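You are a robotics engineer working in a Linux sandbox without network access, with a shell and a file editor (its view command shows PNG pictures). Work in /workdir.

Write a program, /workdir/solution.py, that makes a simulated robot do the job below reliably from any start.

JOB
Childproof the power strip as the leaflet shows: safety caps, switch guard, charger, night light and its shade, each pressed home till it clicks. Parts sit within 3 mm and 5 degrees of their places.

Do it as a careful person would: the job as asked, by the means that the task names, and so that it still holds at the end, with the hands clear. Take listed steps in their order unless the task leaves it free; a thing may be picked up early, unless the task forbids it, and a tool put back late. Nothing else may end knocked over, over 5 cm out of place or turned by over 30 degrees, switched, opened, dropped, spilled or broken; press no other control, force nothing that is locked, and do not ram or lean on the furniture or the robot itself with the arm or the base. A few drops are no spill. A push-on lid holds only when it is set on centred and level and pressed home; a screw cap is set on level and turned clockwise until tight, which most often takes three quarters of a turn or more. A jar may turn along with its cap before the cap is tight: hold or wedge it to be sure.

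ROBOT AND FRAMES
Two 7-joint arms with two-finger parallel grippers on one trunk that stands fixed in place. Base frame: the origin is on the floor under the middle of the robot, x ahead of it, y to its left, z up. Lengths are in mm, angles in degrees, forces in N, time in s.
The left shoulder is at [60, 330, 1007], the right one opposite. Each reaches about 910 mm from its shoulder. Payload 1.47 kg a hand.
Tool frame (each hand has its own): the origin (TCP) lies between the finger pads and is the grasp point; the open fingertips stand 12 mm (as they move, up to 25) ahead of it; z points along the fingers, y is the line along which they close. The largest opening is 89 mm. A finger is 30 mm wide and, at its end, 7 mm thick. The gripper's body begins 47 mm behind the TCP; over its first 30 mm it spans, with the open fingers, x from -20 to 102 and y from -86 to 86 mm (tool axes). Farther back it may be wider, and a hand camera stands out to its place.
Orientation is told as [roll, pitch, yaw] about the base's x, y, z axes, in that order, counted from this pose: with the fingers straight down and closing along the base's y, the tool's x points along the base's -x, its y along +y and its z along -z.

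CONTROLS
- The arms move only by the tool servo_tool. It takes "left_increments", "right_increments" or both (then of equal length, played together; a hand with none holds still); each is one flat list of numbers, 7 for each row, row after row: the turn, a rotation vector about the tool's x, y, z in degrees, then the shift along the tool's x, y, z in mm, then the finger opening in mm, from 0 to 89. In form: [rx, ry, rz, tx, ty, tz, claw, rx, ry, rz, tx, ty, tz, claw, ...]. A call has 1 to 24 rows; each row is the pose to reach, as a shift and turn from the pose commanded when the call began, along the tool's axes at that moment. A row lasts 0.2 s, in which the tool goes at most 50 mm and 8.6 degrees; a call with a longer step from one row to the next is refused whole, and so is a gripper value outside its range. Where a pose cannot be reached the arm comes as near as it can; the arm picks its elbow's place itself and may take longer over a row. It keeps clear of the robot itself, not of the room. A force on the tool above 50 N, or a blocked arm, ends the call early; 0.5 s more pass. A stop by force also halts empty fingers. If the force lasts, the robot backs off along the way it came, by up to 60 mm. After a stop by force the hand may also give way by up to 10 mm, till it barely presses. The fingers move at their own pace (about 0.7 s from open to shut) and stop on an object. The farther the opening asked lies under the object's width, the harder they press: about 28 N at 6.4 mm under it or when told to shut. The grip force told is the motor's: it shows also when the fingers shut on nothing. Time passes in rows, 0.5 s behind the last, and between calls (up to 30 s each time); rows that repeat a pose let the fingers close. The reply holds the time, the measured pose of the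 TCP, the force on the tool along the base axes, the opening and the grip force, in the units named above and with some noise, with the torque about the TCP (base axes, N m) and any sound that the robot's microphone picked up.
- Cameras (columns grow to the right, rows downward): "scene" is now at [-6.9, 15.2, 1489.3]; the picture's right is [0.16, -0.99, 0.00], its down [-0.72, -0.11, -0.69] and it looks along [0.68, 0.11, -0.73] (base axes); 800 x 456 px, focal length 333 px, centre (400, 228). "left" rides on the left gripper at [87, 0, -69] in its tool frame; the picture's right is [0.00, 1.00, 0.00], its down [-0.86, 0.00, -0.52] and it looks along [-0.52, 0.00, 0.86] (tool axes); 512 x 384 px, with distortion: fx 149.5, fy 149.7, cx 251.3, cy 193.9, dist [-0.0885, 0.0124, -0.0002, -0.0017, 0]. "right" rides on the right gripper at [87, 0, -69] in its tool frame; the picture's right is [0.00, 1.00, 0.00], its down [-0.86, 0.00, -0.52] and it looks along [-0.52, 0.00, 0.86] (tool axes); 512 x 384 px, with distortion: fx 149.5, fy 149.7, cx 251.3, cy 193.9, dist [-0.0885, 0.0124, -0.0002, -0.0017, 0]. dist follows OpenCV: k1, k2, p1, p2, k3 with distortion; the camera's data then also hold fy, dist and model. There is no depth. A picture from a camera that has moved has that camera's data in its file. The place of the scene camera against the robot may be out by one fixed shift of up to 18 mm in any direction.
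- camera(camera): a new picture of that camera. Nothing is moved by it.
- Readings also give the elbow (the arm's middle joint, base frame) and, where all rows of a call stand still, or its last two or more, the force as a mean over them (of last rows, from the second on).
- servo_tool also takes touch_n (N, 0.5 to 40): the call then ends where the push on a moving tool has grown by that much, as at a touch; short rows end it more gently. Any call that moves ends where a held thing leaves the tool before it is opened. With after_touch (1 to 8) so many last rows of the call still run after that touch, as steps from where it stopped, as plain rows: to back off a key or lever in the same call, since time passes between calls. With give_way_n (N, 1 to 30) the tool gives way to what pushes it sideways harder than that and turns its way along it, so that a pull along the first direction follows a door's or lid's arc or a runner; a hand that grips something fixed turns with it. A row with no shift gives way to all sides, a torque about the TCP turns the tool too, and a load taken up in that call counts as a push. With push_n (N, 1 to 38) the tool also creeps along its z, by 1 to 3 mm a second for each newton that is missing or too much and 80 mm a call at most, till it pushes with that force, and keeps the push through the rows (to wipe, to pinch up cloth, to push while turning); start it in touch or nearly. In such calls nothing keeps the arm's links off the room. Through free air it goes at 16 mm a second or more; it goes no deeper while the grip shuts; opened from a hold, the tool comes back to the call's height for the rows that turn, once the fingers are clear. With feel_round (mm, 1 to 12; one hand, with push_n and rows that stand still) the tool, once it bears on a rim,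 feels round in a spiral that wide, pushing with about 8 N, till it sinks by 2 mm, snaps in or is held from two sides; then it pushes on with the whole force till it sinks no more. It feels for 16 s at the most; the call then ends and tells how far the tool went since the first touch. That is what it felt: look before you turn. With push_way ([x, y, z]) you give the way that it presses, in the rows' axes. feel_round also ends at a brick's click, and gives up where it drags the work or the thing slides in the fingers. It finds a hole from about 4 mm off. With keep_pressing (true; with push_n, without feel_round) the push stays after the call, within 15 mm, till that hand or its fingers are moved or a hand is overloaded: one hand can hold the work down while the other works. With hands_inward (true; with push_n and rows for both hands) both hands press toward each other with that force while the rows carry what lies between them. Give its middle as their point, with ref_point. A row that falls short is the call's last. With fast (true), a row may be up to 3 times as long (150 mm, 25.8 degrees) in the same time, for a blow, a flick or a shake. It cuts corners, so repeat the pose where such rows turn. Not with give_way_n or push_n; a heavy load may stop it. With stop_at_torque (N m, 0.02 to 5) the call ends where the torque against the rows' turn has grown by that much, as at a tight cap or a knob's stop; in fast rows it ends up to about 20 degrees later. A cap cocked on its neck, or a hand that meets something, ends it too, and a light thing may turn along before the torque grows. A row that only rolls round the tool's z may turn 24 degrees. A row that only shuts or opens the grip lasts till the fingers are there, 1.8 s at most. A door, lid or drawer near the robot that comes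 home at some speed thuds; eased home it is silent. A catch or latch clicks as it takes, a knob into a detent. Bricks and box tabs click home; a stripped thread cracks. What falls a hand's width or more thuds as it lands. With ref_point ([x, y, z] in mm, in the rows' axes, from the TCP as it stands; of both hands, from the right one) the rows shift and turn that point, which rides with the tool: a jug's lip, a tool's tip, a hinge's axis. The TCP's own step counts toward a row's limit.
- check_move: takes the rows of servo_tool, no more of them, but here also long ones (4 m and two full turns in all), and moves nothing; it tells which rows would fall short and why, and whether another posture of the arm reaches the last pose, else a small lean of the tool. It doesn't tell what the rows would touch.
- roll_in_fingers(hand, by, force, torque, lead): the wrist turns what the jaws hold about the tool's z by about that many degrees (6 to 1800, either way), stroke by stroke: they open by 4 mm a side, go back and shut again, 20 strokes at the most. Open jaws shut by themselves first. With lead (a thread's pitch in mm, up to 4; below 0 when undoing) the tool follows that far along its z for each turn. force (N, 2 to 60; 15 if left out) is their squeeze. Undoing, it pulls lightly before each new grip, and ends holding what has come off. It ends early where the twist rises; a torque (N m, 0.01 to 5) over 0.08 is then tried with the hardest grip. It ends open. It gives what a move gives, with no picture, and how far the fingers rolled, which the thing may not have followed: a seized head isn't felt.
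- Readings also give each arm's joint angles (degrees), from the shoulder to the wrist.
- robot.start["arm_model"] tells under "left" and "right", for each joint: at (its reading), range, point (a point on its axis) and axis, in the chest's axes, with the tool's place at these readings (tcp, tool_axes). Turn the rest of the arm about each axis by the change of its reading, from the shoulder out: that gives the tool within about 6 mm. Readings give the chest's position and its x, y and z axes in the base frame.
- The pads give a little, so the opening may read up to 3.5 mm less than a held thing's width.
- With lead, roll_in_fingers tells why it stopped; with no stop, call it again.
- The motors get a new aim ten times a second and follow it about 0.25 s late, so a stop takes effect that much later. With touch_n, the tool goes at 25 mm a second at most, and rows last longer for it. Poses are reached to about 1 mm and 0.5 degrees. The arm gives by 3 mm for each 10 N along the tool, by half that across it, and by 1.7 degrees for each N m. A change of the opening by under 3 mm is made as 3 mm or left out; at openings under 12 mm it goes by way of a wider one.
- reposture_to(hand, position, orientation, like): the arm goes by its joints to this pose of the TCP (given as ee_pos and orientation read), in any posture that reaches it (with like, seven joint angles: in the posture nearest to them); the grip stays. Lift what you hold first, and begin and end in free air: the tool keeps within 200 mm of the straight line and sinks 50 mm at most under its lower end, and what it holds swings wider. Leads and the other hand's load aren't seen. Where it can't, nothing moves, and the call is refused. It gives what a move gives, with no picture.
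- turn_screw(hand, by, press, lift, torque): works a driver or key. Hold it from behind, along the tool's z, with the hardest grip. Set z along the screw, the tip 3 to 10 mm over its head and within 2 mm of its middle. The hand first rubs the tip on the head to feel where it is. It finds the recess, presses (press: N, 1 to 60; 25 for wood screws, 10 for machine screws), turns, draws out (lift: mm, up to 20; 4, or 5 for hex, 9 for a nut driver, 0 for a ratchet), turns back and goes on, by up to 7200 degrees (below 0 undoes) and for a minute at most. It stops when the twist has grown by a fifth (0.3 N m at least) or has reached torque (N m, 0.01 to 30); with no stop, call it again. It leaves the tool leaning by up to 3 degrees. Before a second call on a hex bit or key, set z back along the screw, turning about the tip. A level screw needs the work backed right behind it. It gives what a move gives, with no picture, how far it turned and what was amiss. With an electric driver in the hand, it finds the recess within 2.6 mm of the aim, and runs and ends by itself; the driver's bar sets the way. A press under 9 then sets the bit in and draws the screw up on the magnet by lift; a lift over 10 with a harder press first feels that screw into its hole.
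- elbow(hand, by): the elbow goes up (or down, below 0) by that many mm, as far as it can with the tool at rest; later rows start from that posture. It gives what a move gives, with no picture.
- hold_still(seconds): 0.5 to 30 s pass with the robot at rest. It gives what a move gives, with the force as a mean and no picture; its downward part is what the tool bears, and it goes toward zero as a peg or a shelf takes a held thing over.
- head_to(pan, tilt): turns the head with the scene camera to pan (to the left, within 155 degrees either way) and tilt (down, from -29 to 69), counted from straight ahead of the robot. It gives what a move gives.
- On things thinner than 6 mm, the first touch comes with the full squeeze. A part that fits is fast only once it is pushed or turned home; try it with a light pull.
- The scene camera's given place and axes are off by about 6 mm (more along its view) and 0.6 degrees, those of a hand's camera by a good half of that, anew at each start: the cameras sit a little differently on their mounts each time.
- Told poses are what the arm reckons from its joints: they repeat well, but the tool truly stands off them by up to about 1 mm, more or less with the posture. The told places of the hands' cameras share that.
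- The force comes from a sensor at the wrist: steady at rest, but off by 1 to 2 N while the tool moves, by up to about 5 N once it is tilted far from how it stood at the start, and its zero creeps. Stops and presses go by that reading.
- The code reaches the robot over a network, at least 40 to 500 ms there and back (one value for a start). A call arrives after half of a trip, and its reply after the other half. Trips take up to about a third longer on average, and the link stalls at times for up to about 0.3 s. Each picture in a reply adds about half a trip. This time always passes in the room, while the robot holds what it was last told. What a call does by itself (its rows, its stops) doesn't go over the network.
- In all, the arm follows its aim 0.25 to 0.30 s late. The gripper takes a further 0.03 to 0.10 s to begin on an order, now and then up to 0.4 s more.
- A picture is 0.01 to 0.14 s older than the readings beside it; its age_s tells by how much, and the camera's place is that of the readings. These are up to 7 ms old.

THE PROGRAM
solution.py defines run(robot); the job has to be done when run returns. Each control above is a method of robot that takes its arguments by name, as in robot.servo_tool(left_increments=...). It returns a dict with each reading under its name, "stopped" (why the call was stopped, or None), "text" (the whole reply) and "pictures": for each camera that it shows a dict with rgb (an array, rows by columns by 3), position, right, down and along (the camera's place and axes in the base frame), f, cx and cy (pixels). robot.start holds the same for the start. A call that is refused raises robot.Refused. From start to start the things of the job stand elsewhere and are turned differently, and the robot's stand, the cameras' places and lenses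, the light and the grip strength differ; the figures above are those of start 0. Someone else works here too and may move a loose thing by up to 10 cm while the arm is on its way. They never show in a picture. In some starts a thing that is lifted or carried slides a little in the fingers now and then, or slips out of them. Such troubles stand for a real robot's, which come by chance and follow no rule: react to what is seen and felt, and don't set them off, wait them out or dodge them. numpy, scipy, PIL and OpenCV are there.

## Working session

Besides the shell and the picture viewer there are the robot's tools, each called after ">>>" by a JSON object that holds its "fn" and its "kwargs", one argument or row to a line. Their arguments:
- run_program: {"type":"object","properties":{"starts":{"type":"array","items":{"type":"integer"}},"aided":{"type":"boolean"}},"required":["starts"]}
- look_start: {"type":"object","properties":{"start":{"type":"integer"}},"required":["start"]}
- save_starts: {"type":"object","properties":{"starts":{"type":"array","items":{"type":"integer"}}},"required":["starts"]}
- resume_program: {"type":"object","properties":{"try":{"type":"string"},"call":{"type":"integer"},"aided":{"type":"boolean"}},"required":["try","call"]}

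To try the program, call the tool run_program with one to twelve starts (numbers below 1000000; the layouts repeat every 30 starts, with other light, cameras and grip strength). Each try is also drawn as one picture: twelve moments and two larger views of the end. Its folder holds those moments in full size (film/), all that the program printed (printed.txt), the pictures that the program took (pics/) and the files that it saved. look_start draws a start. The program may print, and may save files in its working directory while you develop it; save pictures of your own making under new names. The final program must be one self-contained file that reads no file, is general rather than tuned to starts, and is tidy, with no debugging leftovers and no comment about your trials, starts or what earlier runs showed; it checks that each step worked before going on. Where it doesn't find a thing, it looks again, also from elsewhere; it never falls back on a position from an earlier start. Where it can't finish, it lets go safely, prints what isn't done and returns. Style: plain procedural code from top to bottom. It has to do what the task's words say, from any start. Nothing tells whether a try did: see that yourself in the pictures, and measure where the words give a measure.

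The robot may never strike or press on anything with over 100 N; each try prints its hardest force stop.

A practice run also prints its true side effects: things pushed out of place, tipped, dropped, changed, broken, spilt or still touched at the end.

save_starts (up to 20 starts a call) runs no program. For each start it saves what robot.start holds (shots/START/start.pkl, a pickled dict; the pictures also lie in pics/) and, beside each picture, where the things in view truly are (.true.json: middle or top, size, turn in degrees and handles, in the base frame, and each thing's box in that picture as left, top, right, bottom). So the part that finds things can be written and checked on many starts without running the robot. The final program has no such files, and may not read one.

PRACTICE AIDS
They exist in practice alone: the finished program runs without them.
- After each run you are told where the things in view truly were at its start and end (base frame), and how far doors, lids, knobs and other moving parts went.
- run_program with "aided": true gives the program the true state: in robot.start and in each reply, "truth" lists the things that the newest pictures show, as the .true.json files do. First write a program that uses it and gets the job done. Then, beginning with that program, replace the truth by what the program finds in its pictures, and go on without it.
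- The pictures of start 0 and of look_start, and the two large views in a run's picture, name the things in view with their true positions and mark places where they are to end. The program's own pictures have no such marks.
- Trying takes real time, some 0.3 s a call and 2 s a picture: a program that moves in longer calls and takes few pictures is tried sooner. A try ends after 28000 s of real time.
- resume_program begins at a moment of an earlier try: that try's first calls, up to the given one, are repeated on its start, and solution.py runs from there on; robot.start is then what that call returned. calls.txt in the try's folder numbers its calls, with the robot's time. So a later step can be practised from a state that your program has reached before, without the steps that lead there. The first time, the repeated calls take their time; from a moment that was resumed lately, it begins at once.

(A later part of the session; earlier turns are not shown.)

```bash
cd /workdir/dev; cat src/40_motion.py src/50_plan.py
```

```text
# ---------------------------------------------------------------- the arms

SHOULDER = dict(left=np.array([60.0, 330, 1007]), right=np.array([60.0, -330, 1007]))
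UPPER_ARM, FOREARM, WRIST = np.array([[52.5, 0, 293], [-77.5, 0, 342.5], [-76, 0, 246.8]])
JOINT_RANGE = np.array([[-175, -116, -175, -3, -175, -95, -175], [175, 118, 175, 181, 175, 178, 175]])
JOINT_SIGNS = dict(left=np.array([-1, 1, -1, 1, -1, 1, -1]), right=np.ones(7))
FLANGE = np.diag([-1.0, -1, 1])


def swings(axis, radians):
    """Rotation matrices about y (axis 1) or z (axis 2)."""
    a, b = (axis + 1) % 3, (axis + 2) % 3
    R = np.tile(np.eye(3), (len(radians), 1, 1))
    R[:, a, a] = R[:, b, b] = np.cos(radians)
    R[:, b, a], R[:, a, b] = np.sin(radians), -np.sin(radians)
    return R


def arm_shape(hand, joints):
    """Elbows, wrists and tool poses for rows of joint angles."""
    turns = [swings(2 - i % 2, q) for i, q in enumerate(np.radians(joints * JOINT_SIGNS[hand]).T)]
    frames = list(itertools.accumulate(turns, np.matmul))
    elbows = SHOULDER[hand] + frames[2] @ UPPER_ARM
    wrists = elbows + frames[3] @ FOREARM
    tools = np.tile(np.eye(4), (len(joints), 1, 1))
    tools[:, :3, :3], tools[:, :3, 3] = frames[6] @ FLANGE, wrists + frames[5] @ WRIST
    return elbows, wrists, tools


def postures(hand, T):
    """Rows of joint angles that put the tool at a pose, for a range of the last joint's angles."""
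    q7 = np.radians(np.arange(-165, 166, 3.0))
    hand_axes = T[:3, :3] @ FLANGE @ swings(2, -q7)
    to_wrist = T[:3, 3] - hand_axes @ WRIST - SHOULDER[hand]
    span = norm(to_wrist, axis=1)
    bend = (span ** 2 - UPPER_ARM @ UPPER_ARM - FOREARM @ FOREARM) / (2 * norm(UPPER_ARM) * norm(FOREARM))
    q4 = np.arccos(bend.clip(-1, 1)) + np.arctan(UPPER_ARM[0] / UPPER_ARM[2]) - np.arctan(FOREARM[0] / FOREARM[2])
    chord = UPPER_ARM + swings(1, q4) @ FOREARM
    slant, ahead = np.arctan2(chord[:, 0], chord[:, 2]), to_wrist / span[:, None]
    side = (ahead * hand_axes[:, :, 1]).sum(1, keepdims=True)
    across = hand_axes[:, :, 1] - side * ahead
    swivel = -side / np.tan(q4 - slant)[:, None] / (norm(across, axis=1, keepdims=True) + 1e-9)
    across /= norm(across, axis=1, keepdims=True) + 1e-9
    valid, found = (abs(bend) < 1) & (abs(swivel[:, 0]) <= 1), [np.zeros((0, 7))]
    for way in (1, -1) if valid.any() else ():
        out = swivel * across + way * np.sqrt(1 - swivel.clip(-1, 1) ** 2) * np.cross(ahead, across)
        upper = np.stack([out, np.cross(ahead, out), ahead], -1) @ swings(1, -slant)
        rest = np.swapaxes(upper @ swings(1, q4), 1, 2) @ hand_axes
        q5, q6 = np.arctan2(-rest[:, 0, 1], rest[:, 1, 1]), np.arctan2(-rest[:, 2, 0], rest[:, 2, 2])
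        for s in (1, -1):
            q1, q3 = np.arctan2(s * upper[:, 1, 2], s * upper[:, 0, 2]), np.arctan2(s * upper[:, 2, 1], -s * upper[:, 2, 0])
            found.append(np.c_[q1, s * np.arccos(upper[:, 2, 2].clip(-1, 1)), q3, q4, q5, q6, q7][valid])
    joints = np.degrees(np.vstack(found)) * JOINT_SIGNS[hand]
    return joints[((joints > JOINT_RANGE[0] + 8) & (joints < JOINT_RANGE[1] - 8)).all(1)]


def arm_is_clear(elbows, wrists, sink=0):
    points = np.array([wrists, (2 * wrists + elbows) / 3, elbows])
    return (points[..., 2] - sink > height_at(W["bulk"], points) + 85).all(0)


def posture(hand, T, near=None, sink=0):
    """The easiest posture for a tool pose that is to sink so far: (its awkwardness, joint angles) or (inf, None)."""
    joints = postures(hand, T)
    if not len(joints):
        return np.inf, None
    elbows, wrists, _ = arm_shape(hand, joints)
    easy = SHOULDER[hand] + [0, 150 * np.sign(SHOULDER[hand][1]), 260]
    costs = norm(elbows - easy, axis=1) / 100 + ((joints / [90, 200, 90, 1e3, 110, 200, 140]) ** 2).sum(1)
    if near is not None:
        costs += abs(joints - near).max(1) / 100
    costs[~arm_is_clear(elbows, wrists, sink)] = np.inf
    return costs.min(), joints[costs.argmin()] if costs.min() < np.inf else None


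def outward(hand, point):
    way = (point - SHOULDER[hand]) * [1, 1, 0]
    return way / norm(way)


@functools.cache
def gripper_points(opening):
    points = []
    for box in gripper_boxes(opening) + [((-45, 45), (-45, 45), (-290, -190))]:
        spacing = 6 if box[2][0] > -50 else 14 if box[2][0] > -150 else 30
        points += itertools.product(*[np.linspace(a, b, int((b - a) / spacing) + 2) for a, b in box])
    return np.array(points)


def clearance(heights, tools, points):
    """How high above a relief the lowest of the tool's points is, for each of its poses."""
    placed = points @ np.swapaxes(tools[..., :3, :3], -1, -2) + tools[..., None, :3, 3]
    return (placed[..., 2] - height_at(heights, placed)).min(-1)


def widened(heights, by):
    return cv2.dilate(heights, cv2.getStructuringElement(cv2.MORPH_ELLIPSE, (by + 1, by + 1)))


# ------------------------------------------------------------------ moving

def reading(hand, name):
    return np.array(W["readings"][f"{hand}_{name}"], float)


def tool_pose(hand):
    T = shift(*reading(hand, "ee_pos"))
    T[:3, :3] = Rotation.from_euler("xyz", reading(hand, "orientation"), degrees=True).as_matrix()
    return T @ DOWN


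def held_pose():
    return tool_pose(W["held"]["hand"]) @ inv(W["held"]["grasp"])


def holding(hand):
    return reading(hand, "grip_width") > 3


def take_note(hand, reply, aim):
    """Keep a reply's readings. True if the move ran to its end."""
    W["readings"].update(reply)
    W["clicks"] += "snap" in str(reply.get("heard"))
    W["aim"][hand] = tool_pose(hand) if reply["stopped"] else aim
    if W["held"] and not holding(W["held"]["hand"]):
        W["held"].setdefault("lost_at", held_pose()[:3, 3])
    return not reply["stopped"]


def move(hand, T, step=40.0, **options):
    """Servo the tool straight to a pose. True if nothing stopped it."""
    way = inv(W["aim"][hand]) @ T
    full = np.r_[rotvec(way), way[:3, 3]]
    count = int(max(norm(full[:3]) / 8, norm(full[3:]) / step)) + 1
    rows = [np.r_[full * (i + 1) / count, W["opening"][hand]] for i in range(min(count, 24))]
    reply = W["robot"].servo_tool(**{f"{hand}_increments": np.ravel(rows).tolist()}, **options)
    finished = take_note(hand, reply, W["aim"][hand] @ shift(*rows[-1][3:6]) @ turn(*rows[-1][:3]))
    return move(hand, T, step, **options) if finished and count > 24 else finished


def glide(hand, T):
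    """Move through free air, once more if the move is cut short."""
    return move(hand, T) or move(hand, T)


def grip(hand, opening):
    if opening != W["opening"][hand]:
        W["opening"][hand] = float(opening)
        glide(hand, W["aim"][hand])


def raised(T, height):
    return shift(z=height) @ T


def swing_is_clear(hand, start, end):
    """Whether the hand, what it holds and the arm keep off the table's things between two postures."""
    elbows, wrists, tools = arm_shape(hand, np.linspace(start, end, 25))
    points = gripper_points(round(float(reading(hand, "grip_width"))))
    if W["held"]:
        shape = PARTS[W["held"]["kind"]]["shape"]
        points = np.vstack([points] + [carry(inv(W["held"]["grasp"]), patch[1]) for patch in shape])
    room = clearance(widened(relief(W["parts"]), 8), tools, points)
    return room.min() > min(20, room[0] - 2, room[-1] - 2) and arm_is_clear(elbows, wrists)[3:-3].all()


def repose(hand, T, joints):
    angles = Rotation.from_matrix((T @ DOWN)[:3, :3]).as_euler("xyz", degrees=True)
    reply = W["robot"].reposture_to(hand=hand, position=T[:3, 3].tolist(), orientation=angles.tolist(), like=joints.tolist())
    return take_note(hand, reply, T)


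def hop(hand, T, joints):
    """Go to a pose by the joints: at once if the robot finds the way, else in short hops."""
    now = reading(hand, "joint angles")
    for count in (1, int(abs(joints - now).max() / 30) + 2):
        path = np.linspace(now, joints, count + 1)[1:]
        try:
            return all(repose(hand, *stop) for stop in zip([*arm_shape(hand, path)[2][:-1], T], path))
        except W["robot"].Refused:
            continue
    return False


def swing(hand, T, sink=0):
    """Go to a pose by the joints, rising at either end as far as is needed. False if there is no clear way."""
    def lifted(pose, height):
        return shift(*(-0.3 * height * outward(hand, pose[:3, 3]))) @ raised(pose, height)

    now = reading(hand, "joint angles")
    for before, after in sorted(itertools.product((0, 50, 110), repeat=2), key=sum):
        first, last = lifted(W["aim"][hand], before), lifted(T, after)
        risen = postures(hand, first) if before else now[None]
        end = posture(hand, last, now, sink + after)[1]
        if len(risen) and end is not None and swing_is_clear(hand, risen[norm(risen - now, axis=1).argmin()], end):
            return (not before or glide(hand, first)) and hop(hand, last, end) and (not after or glide(hand, T))
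    return False


def rest_pose(hand):
    return shift(330, 520 * np.sign(SHOULDER[hand][1]), 1000) @ turn(z=180) @ DOWN


def park(hand):
    if norm(W["aim"][hand] - rest_pose(hand)) > 1 and not swing(hand, rest_pose(hand)):
        glide(hand, shift(*(-60 * outward(hand, W["aim"][hand][:3, 3]))) @ raised(W["aim"][hand], 100))
        swing(hand, rest_pose(hand))


def travel(hand, T, height=0):
    """Take a hand to a height over a pose, with the other one out of the way. True if it got there."""
    T = raised(T, height)
    park(HANDS[1 - HANDS.index(hand)])
    if not swing(hand, T, height) and not (W["held"] and "lost_at" in W["held"]):
        park(hand)
        swing(hand, T, height)
    return norm(tool_pose(hand)[:3, 3] - T[:3, 3]) < 5


def lower(hand, T, force=4, step=2.5):
    """Move down to a pose gently, ending at a touch. Returns how far above it the tool is."""
    move(hand, T, step, touch_n=force)
    return tool_pose(hand)[2, 3] - T[2, 3]


def lift(hand, height):
    """Raise a hand gently. False if what it holds is stuck."""
    T = raised(W["aim"][hand], height)
    return any(move(hand, T, step=3, touch_n=9) for _ in range(2))


def feel_in(hand, radius, force):
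    """Feel round for the way in and push down."""
    way = W["aim"][hand][:3, :3].T @ [0, 0, -1]
    reply = W["robot"].servo_tool(**{f"{hand}_increments": [0, 0, 0, 0, 0, 0, W["opening"][hand]] * 15},
                                  push_n=force, push_way=way.tolist(), feel_round=radius)
    take_note(hand, reply, None)
    W["aim"][hand] = tool_pose(hand)


def press(hand, zero, limit, floor):
    """Push straight down, yielding sideways, until a click, a force or a height is reached; then ease off."""
    clicks, force = W["clicks"], reading(hand, "force") - zero
    for _ in range(25):
        if W["clicks"] > clicks or force[2] > limit - 1.5 or tool_pose(hand)[2, 3] < floor:
            break
        depth = np.clip((limit - force[2]) / 2.5, 1, 3)
        aside = np.clip(0.25 * force, -2, 2) - 0.2 * depth * outward(hand, W["aim"][hand][:3, 3]) * (force[2] > 3)
        if not move(hand, shift(aside[0], aside[1], -depth) @ W["aim"][hand]):
            break
        force = reading(hand, "force") - zero
    deepest = tool_pose(hand)
    move(hand, deepest, step=8)
    return deepest[2, 3]

# ---------------------------------------------------------------- planning
# A place is a pose that a part has or may be given. A grasp is the tool's pose
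# in the part's frame: the pads lie on two of its sides, pitched by some angle.

@functools.cache
def grasp_sets(kind):
    """The grasps of a part, in sets of one orientation."""
    (w, d, h), sets = PARTS[kind]["size"], []
    for spin, pitch in itertools.product(range(0, 360, 30 if kind == "shade" else 90), range(-90, 91, 15)):
        width, length = (w, d) if spin % 180 else (d, w)
        flat = 7 if kind == "shade" else length / 2 - 4
        face = np.array(list(itertools.product(np.arange(-flat, flat + 0.1), [0], np.arange(1, h - 0.9, 0.5))))
        found = []
        for x, low in itertools.product(range(-20, 21, 4), [-6, -2, 2, 4] + list(range(7, h - 4, 4))):
            tip = shift(x, 0, low + 15 * abs(np.sin(np.radians(pitch)))) @ turn(y=pitch) @ DOWN
            on_pad = carry(inv(tip), face)
            covered = (abs(on_pad[:, 0]) < 15) & (on_pad[:, 2] < 0) & (on_pad[:, 2] > -35)
            if covered.sum() > 70:
                askew = abs(face[covered, 0].mean()) + 0.5 * abs(on_pad[covered, 0].mean())
                found.append((300 / covered.sum() + askew / (2 if kind == "shade" else 8),
                              turn(z=spin) @ tip @ shift(z=-tip_reach(width))))
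        costs, poses = zip(*sorted(found, key=lambda entry: entry[0]))
        sets.append(dict(pitch=abs(pitch), width=width, costs=np.array(costs), poses=np.array(poses)))
    return sets


def place_at(pose, heights, drop=0, steepest=90, **more):
    """A part may be let go up to drop above the place, from a grasp pitched by steepest at the most."""
    return dict(pose=pose, heights=heights, drop=drop, steepest=steepest, costs={}, **more)


def surroundings(part):
    """The relief without a part: as it is, and with its things a little and well widened."""
    heights = relief([other for other in W["parts"] if other is not part])
    return heights, widened(heights, 2), widened(heights, 6)


def jaw_points(width, gap):
    """The gripper round a part, opened by a gap, its fingertips as far out as when they shut."""
    return gripper_points(width + gap) + [0, 0, tip_reach(width) - tip_reach(width + gap)]


def hold_costs(place, hand, grasps):
    """How hard it is for a hand to hold a part at a place, for each grasp of a set; inf where it can't."""
    tools = place["pose"] @ grasps["poses"]
    lean, out = 180 - tilt(tools[0]), outward(hand, tools[0, :3, 3])
    if lean > 72 or abs(tools[0, 2, 1]) > 0.4 or grasps["pitch"] > place["steepest"]:
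        return np.inf
    for spare in (35, 15, 5, -5, -15):
        strain = posture(hand, shift(*(spare * out)) @ raised(tools[0], 25), sink=25)[0]
        if strain < np.inf:
            break
    else:
        return np.inf
    _, tight, loose = place["heights"]
    lack = np.maximum(1.4 - clearance(tight, tools, jaw_points(grasps["width"], 7)), 0)
    crowded = clearance(loose, tools, jaw_points(grasps["width"], 12)) + lack < 1
    costs = 0.15 * strain + (lean / 45) ** 2 + (35 - spare) / 40 + 0.4 * lack + crowded
    costs += (grasps["pitch"] / place["steepest"]) ** 2 * (2 if "seat" in place else 0.5)
    beyond = (tools[:, :3, 3] - tools[0, :3, 3]) @ out + 5 > spare
    return np.where(beyond | (lack > place["drop"]), np.inf, costs)


def transfer(kind, start, target):
    """The best way for one hand to take a part from one place to another."""
    best = dict(cost=np.inf)
    for (index, grasps), hand in itertools.product(enumerate(grasp_sets(kind)), HANDS):
        costs = grasps["costs"]
        for place in (start, target):
            if costs.min() >= best["cost"]:
                break
            if (hand, index) not in place["costs"]:
                place["costs"][hand, index] = hold_costs(place, hand, grasps)
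            costs = costs + place["costs"][hand, index]
        if costs.min() < best["cost"]:
            best = dict(cost=costs.min(), hand=hand, grasp=grasps["poses"][costs.argmin()], width=grasps["width"],
                        start=start, target=target, key=(hand, index))
    return best


def transfers(kind, start, targets):
    ways = [transfer(kind, start, target) for target in targets]
    return sorted((way for way in ways if way["cost"] < np.inf), key=lambda way: way["cost"])


def free_holes(heights):
    """The boards' holes that nothing lies over: (the board's number, the hole's pose)."""
    holes = [(index, board @ shift(x, y)) for index, board in enumerate(W["boards"]) for x, y in HOLES]
    return [(index, T) for index, T in holes if height_at(heights, patch_of_table(T[:3, 3], 24, 4, 0)).max() < T[2, 3] + 1]


def stands(heights):
    """Places for an upright part over the free holes."""
    return [place_at(T @ turn(z=yaw), heights, drop=5, board=index)
            for index, T in free_holes(heights[0]) for yaw in range(0, 360, 30)]


def plan(part, goals):
    """The next transfer on a part's easiest way to one of its goals on the strip, or None."""
    kind, heights = part["kind"], surroundings(part)
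    start = place_at(part["pose"], heights)
    start["costs"].update({key: np.inf for key in part["failed"]})
    seats = [goal @ turn(z=yaw) for goal in goals for yaw in range(0, 360, max(PARTS[kind]["symmetry"], 30))]
    ends = [place_at(W["strip"] @ seat, heights, steepest=35, seat=seat) for seat in seats]
    direct = part["sure"] and (kind != "shade" or tilt(part["pose"]) < 15)
    ways = transfers(kind, start, ends)[:1] if direct else []
    if not ways or ways[0]["cost"] > 6:
        onward = ((way, transfers(kind, way["target"], ends)) for way in transfers(kind, start, stands(heights)))
        ways += itertools.islice((dict(way, cost=0.6 * (way["cost"] + rest[0]["cost"]) + 2) for way, rest in onward if rest), 6)
    return min((way for way in ways if way["cost"] < 10), key=lambda way: way["cost"], default=None)


def refuge():
    """The easiest place over a hole for the part that is held, or None."""
    held = W["held"]
    grasps = dict(pitch=0, width=held["width"], poses=held["grasp"][None])
    options = [(np.min(hold_costs(place, held["hand"], grasps)), place) for place in stands(surroundings(None))]
    return min((option for option in options if option[0] < np.inf), key=lambda option: option[0], default=(0, None))[1]


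@functools.cache
def surface(kind):
    """Points all over a part's outside."""
    points = []
    for _, corners, normal in PARTS[kind]["shape"]:
        if normal is None:
            a, b, c = corners[ConvexHull(corners).simplices].transpose(1, 0, 2)
            points += [a + (b - a) * i / 12 + (c - a) * j / 12 for i in range(13) for j in range(13 - i)]
    points = np.vstack(points)
    return points[np.unique((points / 1.5).round(), axis=0, return_index=True)[1]]


def pinches(part, heights, roll):
    """Rough grips on a part that no pad can lie flat on, the firmest first: (cost, hand, tool pose, width)."""
    cloud, centre, found = carry(part["pose"], surface(part["kind"])), middle(part["kind"], part["pose"]), []
    level_axis = part["pose"][:3, abs(part["pose"][2, :2]).argmin()]
    yaws = np.degrees(np.arctan2(level_axis[1], level_axis[0])) + np.arange(0, 360, 15)
    for yaw, pitch in itertools.product(yaws, range(-60, 61, 5 if roll else 15)):
        aim = turn(z=yaw) @ turn(x=roll) @ turn(y=pitch) @ DOWN
        spots = {hand: centre + 5 * outward(hand, centre) - 22 * aim[:3, 2] + [0, 0, 25] for hand in HANDS}
        hands = [hand for hand in HANDS if posture(hand, shift(*spots[hand]) @ aim)[0] < np.inf]
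        grips = []
        for offset in range(-18, 19, 2 if roll else 6) if hands else ():
            for depth in range(10, -15, -2):
                tips = shift(*(centre + turn(z=yaw)[:3, :3] @ (offset, 0, -depth))) @ aim
                x, y, z = local = carry(inv(tips), cloud).T
                passed, gripped = y[(abs(x) < 17) & (z < 2)], local.T[(abs(x) < 15) & (z < 0) & (z > -35)]
                if len(gripped) <= 10:
                    break
                width = round(np.ptp(passed))
                T = tips @ shift(0, (passed.max() + passed.min()) / 2, -tip_reach(width))
                slack = width - np.ptp(gripped[:, 1])
                if slack < 4 and clearance(heights[0 if roll else 1], T, jaw_points(width, 9)) > 1.2:
                    ends = [gripped[s * gripped[:, 1] > (s * gripped[:, 1]).max() - 0.8] for s in (1, -1)]
                    skew = norm((ends[0].mean(0) - ends[1].mean(0))[::2]) / width
                    cost = 6 * skew + abs(slack) + 3 / min(map(len, ends)) ** 0.5 + (pitch / 50) ** 2
                    grips.append((cost, T, width))
                    break
        for cost, T, width in sorted(grips, key=lambda entry: entry[0])[:2]:
            found += [(cost, hand, T, width) for hand in hands]
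    return sorted(found, key=lambda entry: entry[0])


def free_spots(kind, hand, heights):
    """Two spots within easy reach to lay a part on: the bare table, or holes for the shade, which would roll."""
    holes = [T[:3, 3] - [0, 0, 3] for _, T in free_holes(heights) if kind == "shade"]
    if holes:
        return sorted(holes, key=lambda spot: abs(norm((spot - SHOULDER[hand])[:2]) - 500))[:2]
    room = 2 * cv2.distanceTransform(np.uint8((heights < W["table"] + 1) & (W["top"] > 0)), cv2.DIST_L2, 3)
    points = table_points(2, W["table"])
    merit = np.minimum(room, 70) - abs(norm((points - SHOULDER[hand])[..., :2], axis=2) - 500) / 8
    first = points.reshape(-1, 3)[merit.argmax()]
    merit[norm(points - first, axis=2) < 80] = -np.inf
    return first, points.reshape(-1, 3)[merit.argmax()]


def bed(part, hand, grasp, width, spots, heights):
    """How to lay a held part down, on its side if it is upside down, its top towards the shoulder: (cost, pose)."""
    kind, best, inverted = part["kind"], (np.inf, None), tilt(part["pose"]) > 110
    for roll in range(-90, 91, 15) if inverted else (0,):
        rolled = turn(*(roll * (part["pose"] @ grasp)[:3, 1])) @ part["pose"]
        lean = 180 - tilt(rolled @ grasp)
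        awkward = inverted * abs(tilt(rolled) - 90) / 8 + (lean / 45) ** 2
        for spot, yaw in itertools.product(spots, range(0, 360, 30)) if lean < 65 else ():
            T = turn(z=yaw) @ rolled
            cost = awkward + 3 * T[:3, 2] @ outward(hand, spot)
            if cost < best[0]:
                T = shift(*(spot - middle(kind, T))[:2], spot[2] - lowest(kind, T)) @ T
                lack = max(1.5 - clearance(heights, T @ grasp, jaw_points(width, 12)), 0)
                cost += lack / 3 + 0.15 * posture(hand, raised(T @ grasp, 25), sink=25)[0] if lack < 8 else np.inf
                best = min(best, (cost, raised(T, lack)), key=lambda entry: entry[0])
    return best


def plan_shunt(part):
    """A transfer that takes a part out of an awkward spot or pose, by a grip that hasn't failed yet; or None."""
    heights, failed, ways = surroundings(part), [key for key in part["failed"] if len(key) == 3], []
    spots = {hand: free_spots(part["kind"], hand, heights[0]) for hand in HANDS}
    for roll in (0, 20, -20):
        for cost, hand, T, width in pinches(part, heights, roll):
            if ways and (cost > ways[0]["firmness"] + 1.2 or len(ways) == 60):
                break
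            over = shift(*(5 * outward(hand, T[:3, 3]))) @ raised(T, 20)
            if all(abs(T[:3, 1] @ axis) < 0.99 for axis in failed) and posture(hand, over, sink=20)[0] < np.inf:
                grasp = inv(part["pose"]) @ T
                awkward, pose = bed(part, hand, grasp, width, spots[hand], heights[2])
                if pose is not None:
                    ways.append(dict(cost=2 * cost + awkward, firmness=cost, hand=hand, grasp=grasp, width=width,
                                     start=place_at(part["pose"], heights), target=place_at(pose, heights, rough=True),
                                     key=tuple(T[:3, 1])))
        if ways:
            return min(ways, key=lambda way: way["cost"])
    return None
```

```bash
cd /workdir/dev; cat src/55_look.py src/60_actions.py src/70_run.py
```

```text
# ----------------------------------------------------------------- looking

COUNTS = dict(guard=1, shade=1, light=1, charger=1, cap=4)


def take_view(hand):
    picture = W["robot"].camera(camera=hand)["pictures"][hand]
    return make_view(hand, picture, tool_pose(hand), float(reading(hand, "grip_width")))


def update_relief():
    W["ground"] = relief()
    W["bulk"] = widened(W["ground"], 50)
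    for part in W["parts"]:
        if part["seat"] is not None:
            part["pose"] = W["strip"] @ part["seat"]


def aimed(hand, point, lean, spin, across, up):
    """A turn of the tool, and the line of sight on which its camera then has a point."""
    out = outward(hand, point)
    T = turn(z=np.degrees(np.arctan2(out[1], out[0]))) @ turn(y=-lean) @ turn(z=spin) @ DOWN
    return T, (T @ turn(y=up - 31) @ turn(x=across))[:3, 2]


def look(part, earlier):
    """A close view of a part: of its marks, and from a side that the earlier views lack. None if there is no way."""
    point, marked = middle(part["kind"], part["pose"]), part["pose"][:3, :3] @ PARTS[part["kind"]]["shape"][1][2]
    heights = np.maximum(widened(relief(W["parts"]), 8), W["ground"] + 25)
    hiding, options = surroundings(part)[0], []
    lines = [(point - eye(view)[:3, 3]) / norm(point - eye(view)[:3, 3]) for view in earlier]
    seen = max([0.0] + [-line @ marked for line in lines])
    for hand, *angles in itertools.product(HANDS, (0, 20, 45), range(60, 301, 60), (-33, 0, 33), (-3, 15, 35)):
        T, sight = aimed(hand, point, *angles)
        ranges, slant = np.arange(135, 256, 15), np.degrees(np.arccos(-sight[2]))
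        tools = np.array([shift(*(point - r * sight - carry(T, CAMERA))) @ T for r in ranges])
        clear = np.flatnonzero(clearance(heights, tools, gripper_points(89)) > 20) if slant < 62 else []
        if len(clear):
            tool, path = tools[clear[0]], point - np.outer(np.arange(6, 120, 4), sight)
            cost = ranges[clear[0]] / 60 + abs(slant - (42 if earlier else 25)) / 20
            cost += 3 * (height_at(hiding, path) > path[:, 2]).any() + sum(3 * ramp(sight @ line, 0.5, 1) for line in lines)
            cost += norm(tool[:3, 3] - W["aim"][hand][:3, 3]) / 500 - 4 * max(min(-sight @ marked, 0.8) - seen, 0)
            options.append((cost + 0.2 * posture(hand, tool)[0], hand, tool))
    for cost, hand, T in sorted(options, key=lambda option: option[0])[:4]:
        if cost < np.inf:
            grip(hand, 89)
            if travel(hand, T):
                return take_view(hand)
    return None


def sweep(spots, height):
    """Wide views from over spots (x, y, lean) on each hand's side of the table."""
    views = []
    for hand in HANDS:
        grip(hand, 89)
        for x, y, lean in spots:
            T = turn(y=-lean) @ turn(z=180) @ DOWN
            T[:3, 3] = np.array([x, y * np.sign(SHOULDER[hand][1]), height]) - carry(T, CAMERA)
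            if posture(hand, T)[0] < np.inf and travel(hand, T):
                views.append(take_view(hand))
    return views


def view_strip():
    """Views of the strip by each hand, with the camera on several sides of it."""
    views, point = [], carry(W["strip"], (26, 0, 0))
    for hand in HANDS:
        for lean, spin in ((20, 180), (10, 90), (0, 10), (10, 270)):
            T, sight = aimed(hand, point, lean, spin, 0, 14)
            T[:3, 3] = point - 185 * sight - carry(T, CAMERA)
            if posture(hand, T)[0] < np.inf and travel(hand, T):
                views.append(take_view(hand))
    return views


def map_table(views):
    W["boards"] = max(find_boards(views), W["boards"], key=len)
    W["others"] |= find_bin(views) | find_leaflet(views)
    W["top"] = find_top(views) | W.get("top", 0)
    update_relief()


def around(T):
    """The parts near a pose, held or not, as things that may hide what is there."""
    parts = W["parts"] + ([dict(W["held"], pose=held_pose())] if W["held"] else [])
    return [(shown(part["kind"], part["pose"]), part["pose"]) for part in parts
            if norm((part["pose"] - T)[:2, 3]) < 200]


def relocate_strip(views, guess):
    """Fit the strip's pose to these views. False if it isn't about where it is guessed to be."""
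    if not views:
        return False
    pose, share = fit(views, STRIP, guess, (5, 5, 0, 0, 0, 3), reaches=(4, 2, 2), in_front=around(guess))
    if share > 0.45:
        W["strip"] = pose
        update_relief()
    return share > 0.45


def list_parts(views):
    """Add the parts that these views show to those that are known."""
    for kind, count in COUNTS.items():
        missing = count - sum(part["kind"] == kind for part in W["parts"])
        if missing > 0:
            W["parts"] += find_parts(views, kind, missing)


def survey():
    """Find the strip, calibrate the cameras on it and map the table. False if there is no strip."""
    views = []
    for spots in SWEEPS:
        views += sweep(spots, 1000)
        for hand in HANDS:
            white = np.median([wood_colour(view) for view in views if view["name"] == hand], 0) / [1.21, 1, 0.66]
            W["white"][hand] = white / white[1]
        score, strip = find_strip(views)
        if score > 0.35:
            break
    else:
        return False
    W["strip"] = strip
    map_table(views)
    close = view_strip()
    calibrate(close + [view for view in views if norm(eye(view)[:3, 3] - strip[:3, 3]) < 300])
    views += close
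    for hand in HANDS:
        balance(hand, [view for view in views if view["name"] == hand])
    for view in views:
        view.pop("maps", None)
    map_table(views[:len(views) - len(close)])
    list_parts(views)
    if len(W["parts"]) < sum(COUNTS.values()):
        search()
    return True


SWEEPS = [[(590, 440, 20), (730, 420, 32), (730, 130, 32), (590, 130, 20)],
          [(480, 560, 10), (660, 600, 20), (800, 300, 35), (660, 280, 20), (480, 270, 10), (500, 40, 15)],
          [(560, 520, 15), (790, 500, 35), (640, 360, 20), (790, 180, 35), (640, 40, 20), (470, 170, 10)]]


def search():
    """Look over the whole table again, each time from other places."""
    W["searches"] += 1
    views = sweep(SWEEPS[W["searches"] % len(SWEEPS)], 965)
    if not relocate_strip(nearest(views, W["strip"][:3, 3], 3), W["strip"]):
        guess = find_strip(views)[1]
        relocate_strip(nearest(views, guess[:3, 3], 3), guess)
    map_table(views)
    list_parts(views)
    W["stale"] = False


def forget(part):
    W["parts"] = [other for other in W["parts"] if other is not part]


def inspect(part):
    """Find a part's pose from close by, following it if it has been moved. False if it isn't to be seen."""
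    kind, views = part["kind"], []
    for _ in range(8):
        point, view = middle(kind, part["pose"]), look(part, views)
        if view is None:
            break
        views.append(view)
        focused = [focus(view, point) for view in views]
        pose, quality, lead = recognise(focused, kind, guesses(focused, kind, point) + [part["pose"]])
        if quality < 0.25 or likeness(focused[-1:], kind, pose)[1] < 0:
            forget(part)
            found = find_parts([view], kind, 1, norm((table_points(4, 0) - point)[..., :2], axis=2) < 170)
            if not found:
                return False
            part.update(found[0], rounds=part["rounds"])
            W["parts"].append(part)
            views = [view] if norm(middle(kind, part["pose"]) - point) < 30 else []
            continue
        part.update(pose=pose, quality=quality, sure=lead > 80, views=focused)
        if len(views) >= (2 if part["sure"] and quality > 0.45 else 4):
            return True
    forget(part)
    return False

# ---------------------------------------------------------------- handling

LEAD = dict(cap=20, guard=10, charger=20, light=20, shade=12)  # how far above its home a part begins to enter


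def let_go(pose):
    """Open the fingers a little and rise clear, leaving the held part at a pose."""
    hand, part = W["held"]["hand"], W["held"]["part"]
    part["pose"], W["held"] = pose, None
    W["parts"].append(part)
    grip(hand, min(max(reading(hand, "grip_width"), 20) + 8, 89))
    glide(hand, raised(W["aim"][hand], 55))


def still_held():
    """False if the part has slipped out; it is then expected below the spot where that happened."""
    spot = W["held"].get("lost_at")
    if spot is not None:
        let_go(resting(W["held"]["kind"], (0, 0), 0, spot, height_at(W["ground"], spot)))
    return spot is None


def has_moved(part, view):
    kind, pose = part["kind"], part["pose"]
    seen, share = fit([view], shown(kind, pose), pose, (8, 8, 0, 0, 0, 10))
    return likeness([view], kind, pose)[1] < 0.1 or share > 0.6 and norm(middle(kind, seen) - middle(kind, pose)) > 4.5


def pick(part, way):
    """Take a part up. False if it has moved or isn't held; a way that fails is noted."""
    hand, kind, width, rough = way["hand"], part["kind"], way["width"], "rough" in way["target"]
    tool, heights = part["pose"] @ way["grasp"], way["start"]["heights"]
    gap = next((g for g in (16, 12) if clearance(heights[1], tool, jaw_points(width, g)) > 0.5), 9 if rough else 7)
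    above = carry(part["pose"], surface(kind))[:, 2].max() - carry(tool, jaw_points(width, gap))[:, 2].min()
    part["failed"].append(way["key"])
    grip(hand, min(width + gap, 89))
    if not travel(hand, tool, above + 25):
        return False
    view = focus(take_view(hand), middle(kind, part["pose"]))
    if has_moved(part, view):
        part["failed"].pop()
        return False
    part["pose"] = fit(part["views"] + [view], shown(kind, part["pose"]), part["pose"], (2, 2, 0, 0, 0, 2), reaches=(2, 2))[0]
    tool = part["pose"] @ way["grasp"]
    glide(hand, raised(tool, above + 20))
    if lower(hand, tool, step=5) > 3:
        glide(hand, raised(tool, above + 40))
        W["stale"] = len(part["failed"]) > 1
        return False
    grip(hand, 0)
    off = inv(tool) @ tool_pose(hand)
    forget(part)
    W["held"] = dict(part=part, kind=kind, hand=hand, width=width,
                     grasp=way["grasp"] @ shift(off[0, 3], 0, off[2, 3]) @ turn(y=rotvec(off)[1]))
    if not holding(hand) or not rough and abs(reading(hand, "grip_width") - width) > 4.5 or not lift(hand, 21):
        let_go(part["pose"])
        return False
    glide(hand, raised(W["aim"][hand], max(40, min(height_at(W["bulk"], tool[:3, 3]) - W["table"], 80))))
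    return still_held()


def carry_over(pose, height):
    """Bring the held part over a pose. False if there is no way or the part is lost."""
    arrived = travel(W["held"]["hand"], pose @ W["held"]["grasp"], height)
    return still_held() and arrived


def put_down(target):
    """Stand the held part in a board's hole, or lay it on the table."""
    pose, held, hand = target["pose"], W["held"], W["held"]["hand"]
    if not carry_over(pose, 50):
        return
    if "board" in target:
        view, board = take_view(hand), W["boards"][target["board"]]
        seen = fit([view], BOARD, board, (4, 4, 0, 0, 0, 1), reaches=(4, 2, 2), in_front=around(board))[0]
        pose = seen @ inv(board) @ pose
    tool = pose @ held["grasp"]
    tool = raised(tool, max(1.4 - clearance(target["heights"][1], tool, jaw_points(held["width"], 7)), 0))
    glide(hand, raised(tool, 26))
    if lower(hand, tool, force=3) > 8 and "board" in target and holding(hand):
        feel_in(hand, 5, 10)
    held["part"]["failed"] = []
    let_go(pose)


def press_on_top(hand, part, seat, highest):
    """Press a part that sits in its seat home with the fingertips, unless it stands too high to be in.

    Returns how far above its home it stays.
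    """
    kind, T, clicks = part["kind"], W["aim"][hand].copy(), W["clicks"]
    opening, top = dict(cap=(0, 11), guard=(0, 18), charger=(0, 42), light=(13, 32), shade=(0, 33))[kind]
    grip(hand, opening)
    corner = -15 * np.sign(T[2, 0]) if abs(T[2, 0]) > 0.1 else 0
    T[:3, 3] += carry(W["strip"] @ seat, (0, 0, top)) - carry(T, (corner, 0, tip_reach(opening)))
    glide(hand, raised(T, 45))
    zero = reading(hand, "force")
    height = lower(hand, raised(T, -2)) - 2
    if height < highest:
        height = press(hand, zero, 45, T[2, 3] - 4) - T[2, 3]
    glide(hand, raised(T, 50))
    if W["clicks"] > clicks:
        part.update(seat=seat, pose=W["strip"] @ seat)
    return height


def install(seat):
    """Push the held part into its seat on the strip. It is still held afterwards if it found no way in."""
    part, kind, hand = (W["held"][key] for key in ("part", "kind", "hand"))
    lead, clicks = LEAD[kind], W["clicks"]
    if not carry_over(W["strip"] @ seat, lead + 25):
        return
    if not relocate_strip([take_view(hand)], W["strip"]):
        W["stale"] = True
        return
    home = W["strip"] @ seat @ W["held"]["grasp"]
    glide(hand, raised(home, lead + 22))
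    zero = reading(hand, "force")
    blocked = lower(hand, raised(home, -1)) > lead + 8
    if not still_held():
        return
    if blocked:
        W["stale"] = True
    elif PARTS[kind]["pins"]:
        feel_in(hand, 4, 30)
    else:
        press(hand, zero, 20, home[2, 3] - 1)
    above = tool_pose(hand)[2, 3] - home[2, 3]
    if W["clicks"] == clicks and above > 0.5 * lead and holding(hand) and lift(hand, 15):
        glide(hand, raised(home, lead + 35))
        return
    let_go(W["strip"] @ seat)
    if W["clicks"] > clicks:
        part["seat"] = seat
    else:
        press_on_top(hand, part, seat, 0.45 * lead)


def finish(part, way):
    """Press home a part that is seen to sit in its place. One that the full force can't push deeper is home."""
    hand, seat = way["hand"], way["target"]["seat"]
    part["failed"].append(("pressed",))
    if travel(hand, way["target"]["pose"] @ way["grasp"], 70):
        if press_on_top(hand, part, seat, 0.7 * LEAD[part["kind"]]) < 0.3:
            part.update(seat=seat, pose=W["strip"] @ seat)

# ----------------------------------------------------------------- the job
# The leaflet's steps, with each part's place in the strip's frame.

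STEPS = [("cap", [shift(-30, -34), shift(26, -34), shift(82, -34), shift(26, 34)]),
         ("guard", [shift(*SWITCH)]),
         ("charger", [shift(82, 34)]),
         ("light", [shift(-30, 34)]),
         ("shade", [shift(-30, 34, 24)])]


def free_hand(fallback=None):
    """Put down a part that is still held: over a hole if possible, else where it was taken, else right here."""
    for place in (refuge, lambda: fallback):
        target = W["held"] and place()
        if target:
            put_down(target)
    if W["held"]:
        hand = W["held"]["hand"]
        lower(hand, raised(W["aim"][hand], W["table"] - lowest(W["held"]["kind"], held_pose())), step=5)
        let_go(held_pose())


def sits_in(part, goal):
    """Whether a part stands upright and the right way round in its place on the strip, home or not."""
    home = W["strip"] @ goal
    offset = (inv(home) @ part["pose"])[:3, 3]
    return norm(offset[:2]) < 3.5 and -3 < offset[2] < 0.7 * LEAD[part["kind"]] and apart(part["kind"], home, part["pose"]) < 8


def advance(kind, goals):
    """Bring a loose part of a kind one step nearer to one of the goals."""
    loose = [part for part in W["parts"] if part["kind"] == kind and part["seat"] is None]
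    if not loose or W["stale"]:
        return search()
    part = min(loose, key=lambda part: (part["rounds"] // 4, part["rounds"] % 4 == 0, tilt(part["pose"])))
    part["rounds"] += 1
    if not inspect(part):
        return search()
    upright = tilt(part["pose"]) < 20
    part["sure"] |= upright and part["rounds"] > 2
    entered = [goal for goal in goals if sits_in(part, goal) and ("pressed",) not in part["failed"]]
    way = plan(part, entered or goals) or plan_shunt(part)
    if way is None:
        part["failed"] = []
    elif entered and "seat" in way["target"]:
        finish(part, way)
    elif pick(part, way):
        if "seat" not in way["target"]:
            put_down(way["target"])
        elif upright or abs(reading(way["hand"], "grip_width") - way["width"]) < 1.3:
            install(way["target"]["seat"])
        free_hand(way["start"])


def vacant(kind, goals):
    """The goals at which no part of a kind has been fitted."""
    seats = [part["seat"] for part in W["parts"] if part["kind"] == kind and part["seat"] is not None]
    return [goal for goal in goals if all(norm((goal - seat)[:3, 3]) > 1 for seat in seats)]


def do_step(kind, goals):
    """Fit parts of a kind at all of these goals. True if each has clicked home."""
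    for _ in range(12 + 5 * len(goals)):
        advance(kind, vacant(kind, goals))
        if not vacant(kind, goals):
            return True
    return False


def run(robot):
    W.clear()
    W.update(robot=robot, readings=dict(robot.start), clicks=0, searches=0, held=None, stale=False,
             table=740.0, strip=None, boards=[], others={}, parts=[], white={},
             mount={hand: np.eye(4) for hand in HANDS}, opening={hand: 89.0 for hand in HANDS})
    W["aim"] = {hand: tool_pose(hand) for hand in HANDS}
    update_relief()
    try:
        if survey():
            for kind, goals in STEPS:
                if not do_step(kind, goals):
                    break
    except robot.Refused as refusal:
        print("A move was refused:", refusal)
        free_hand()
    for hand in HANDS:
        park(hand)
    for kind, goals in STEPS:
        if vacant(kind, goals):
            print(f"Not done: {kind} ({len(vacant(kind, goals))} of {len(goals)} not fitted)")
```

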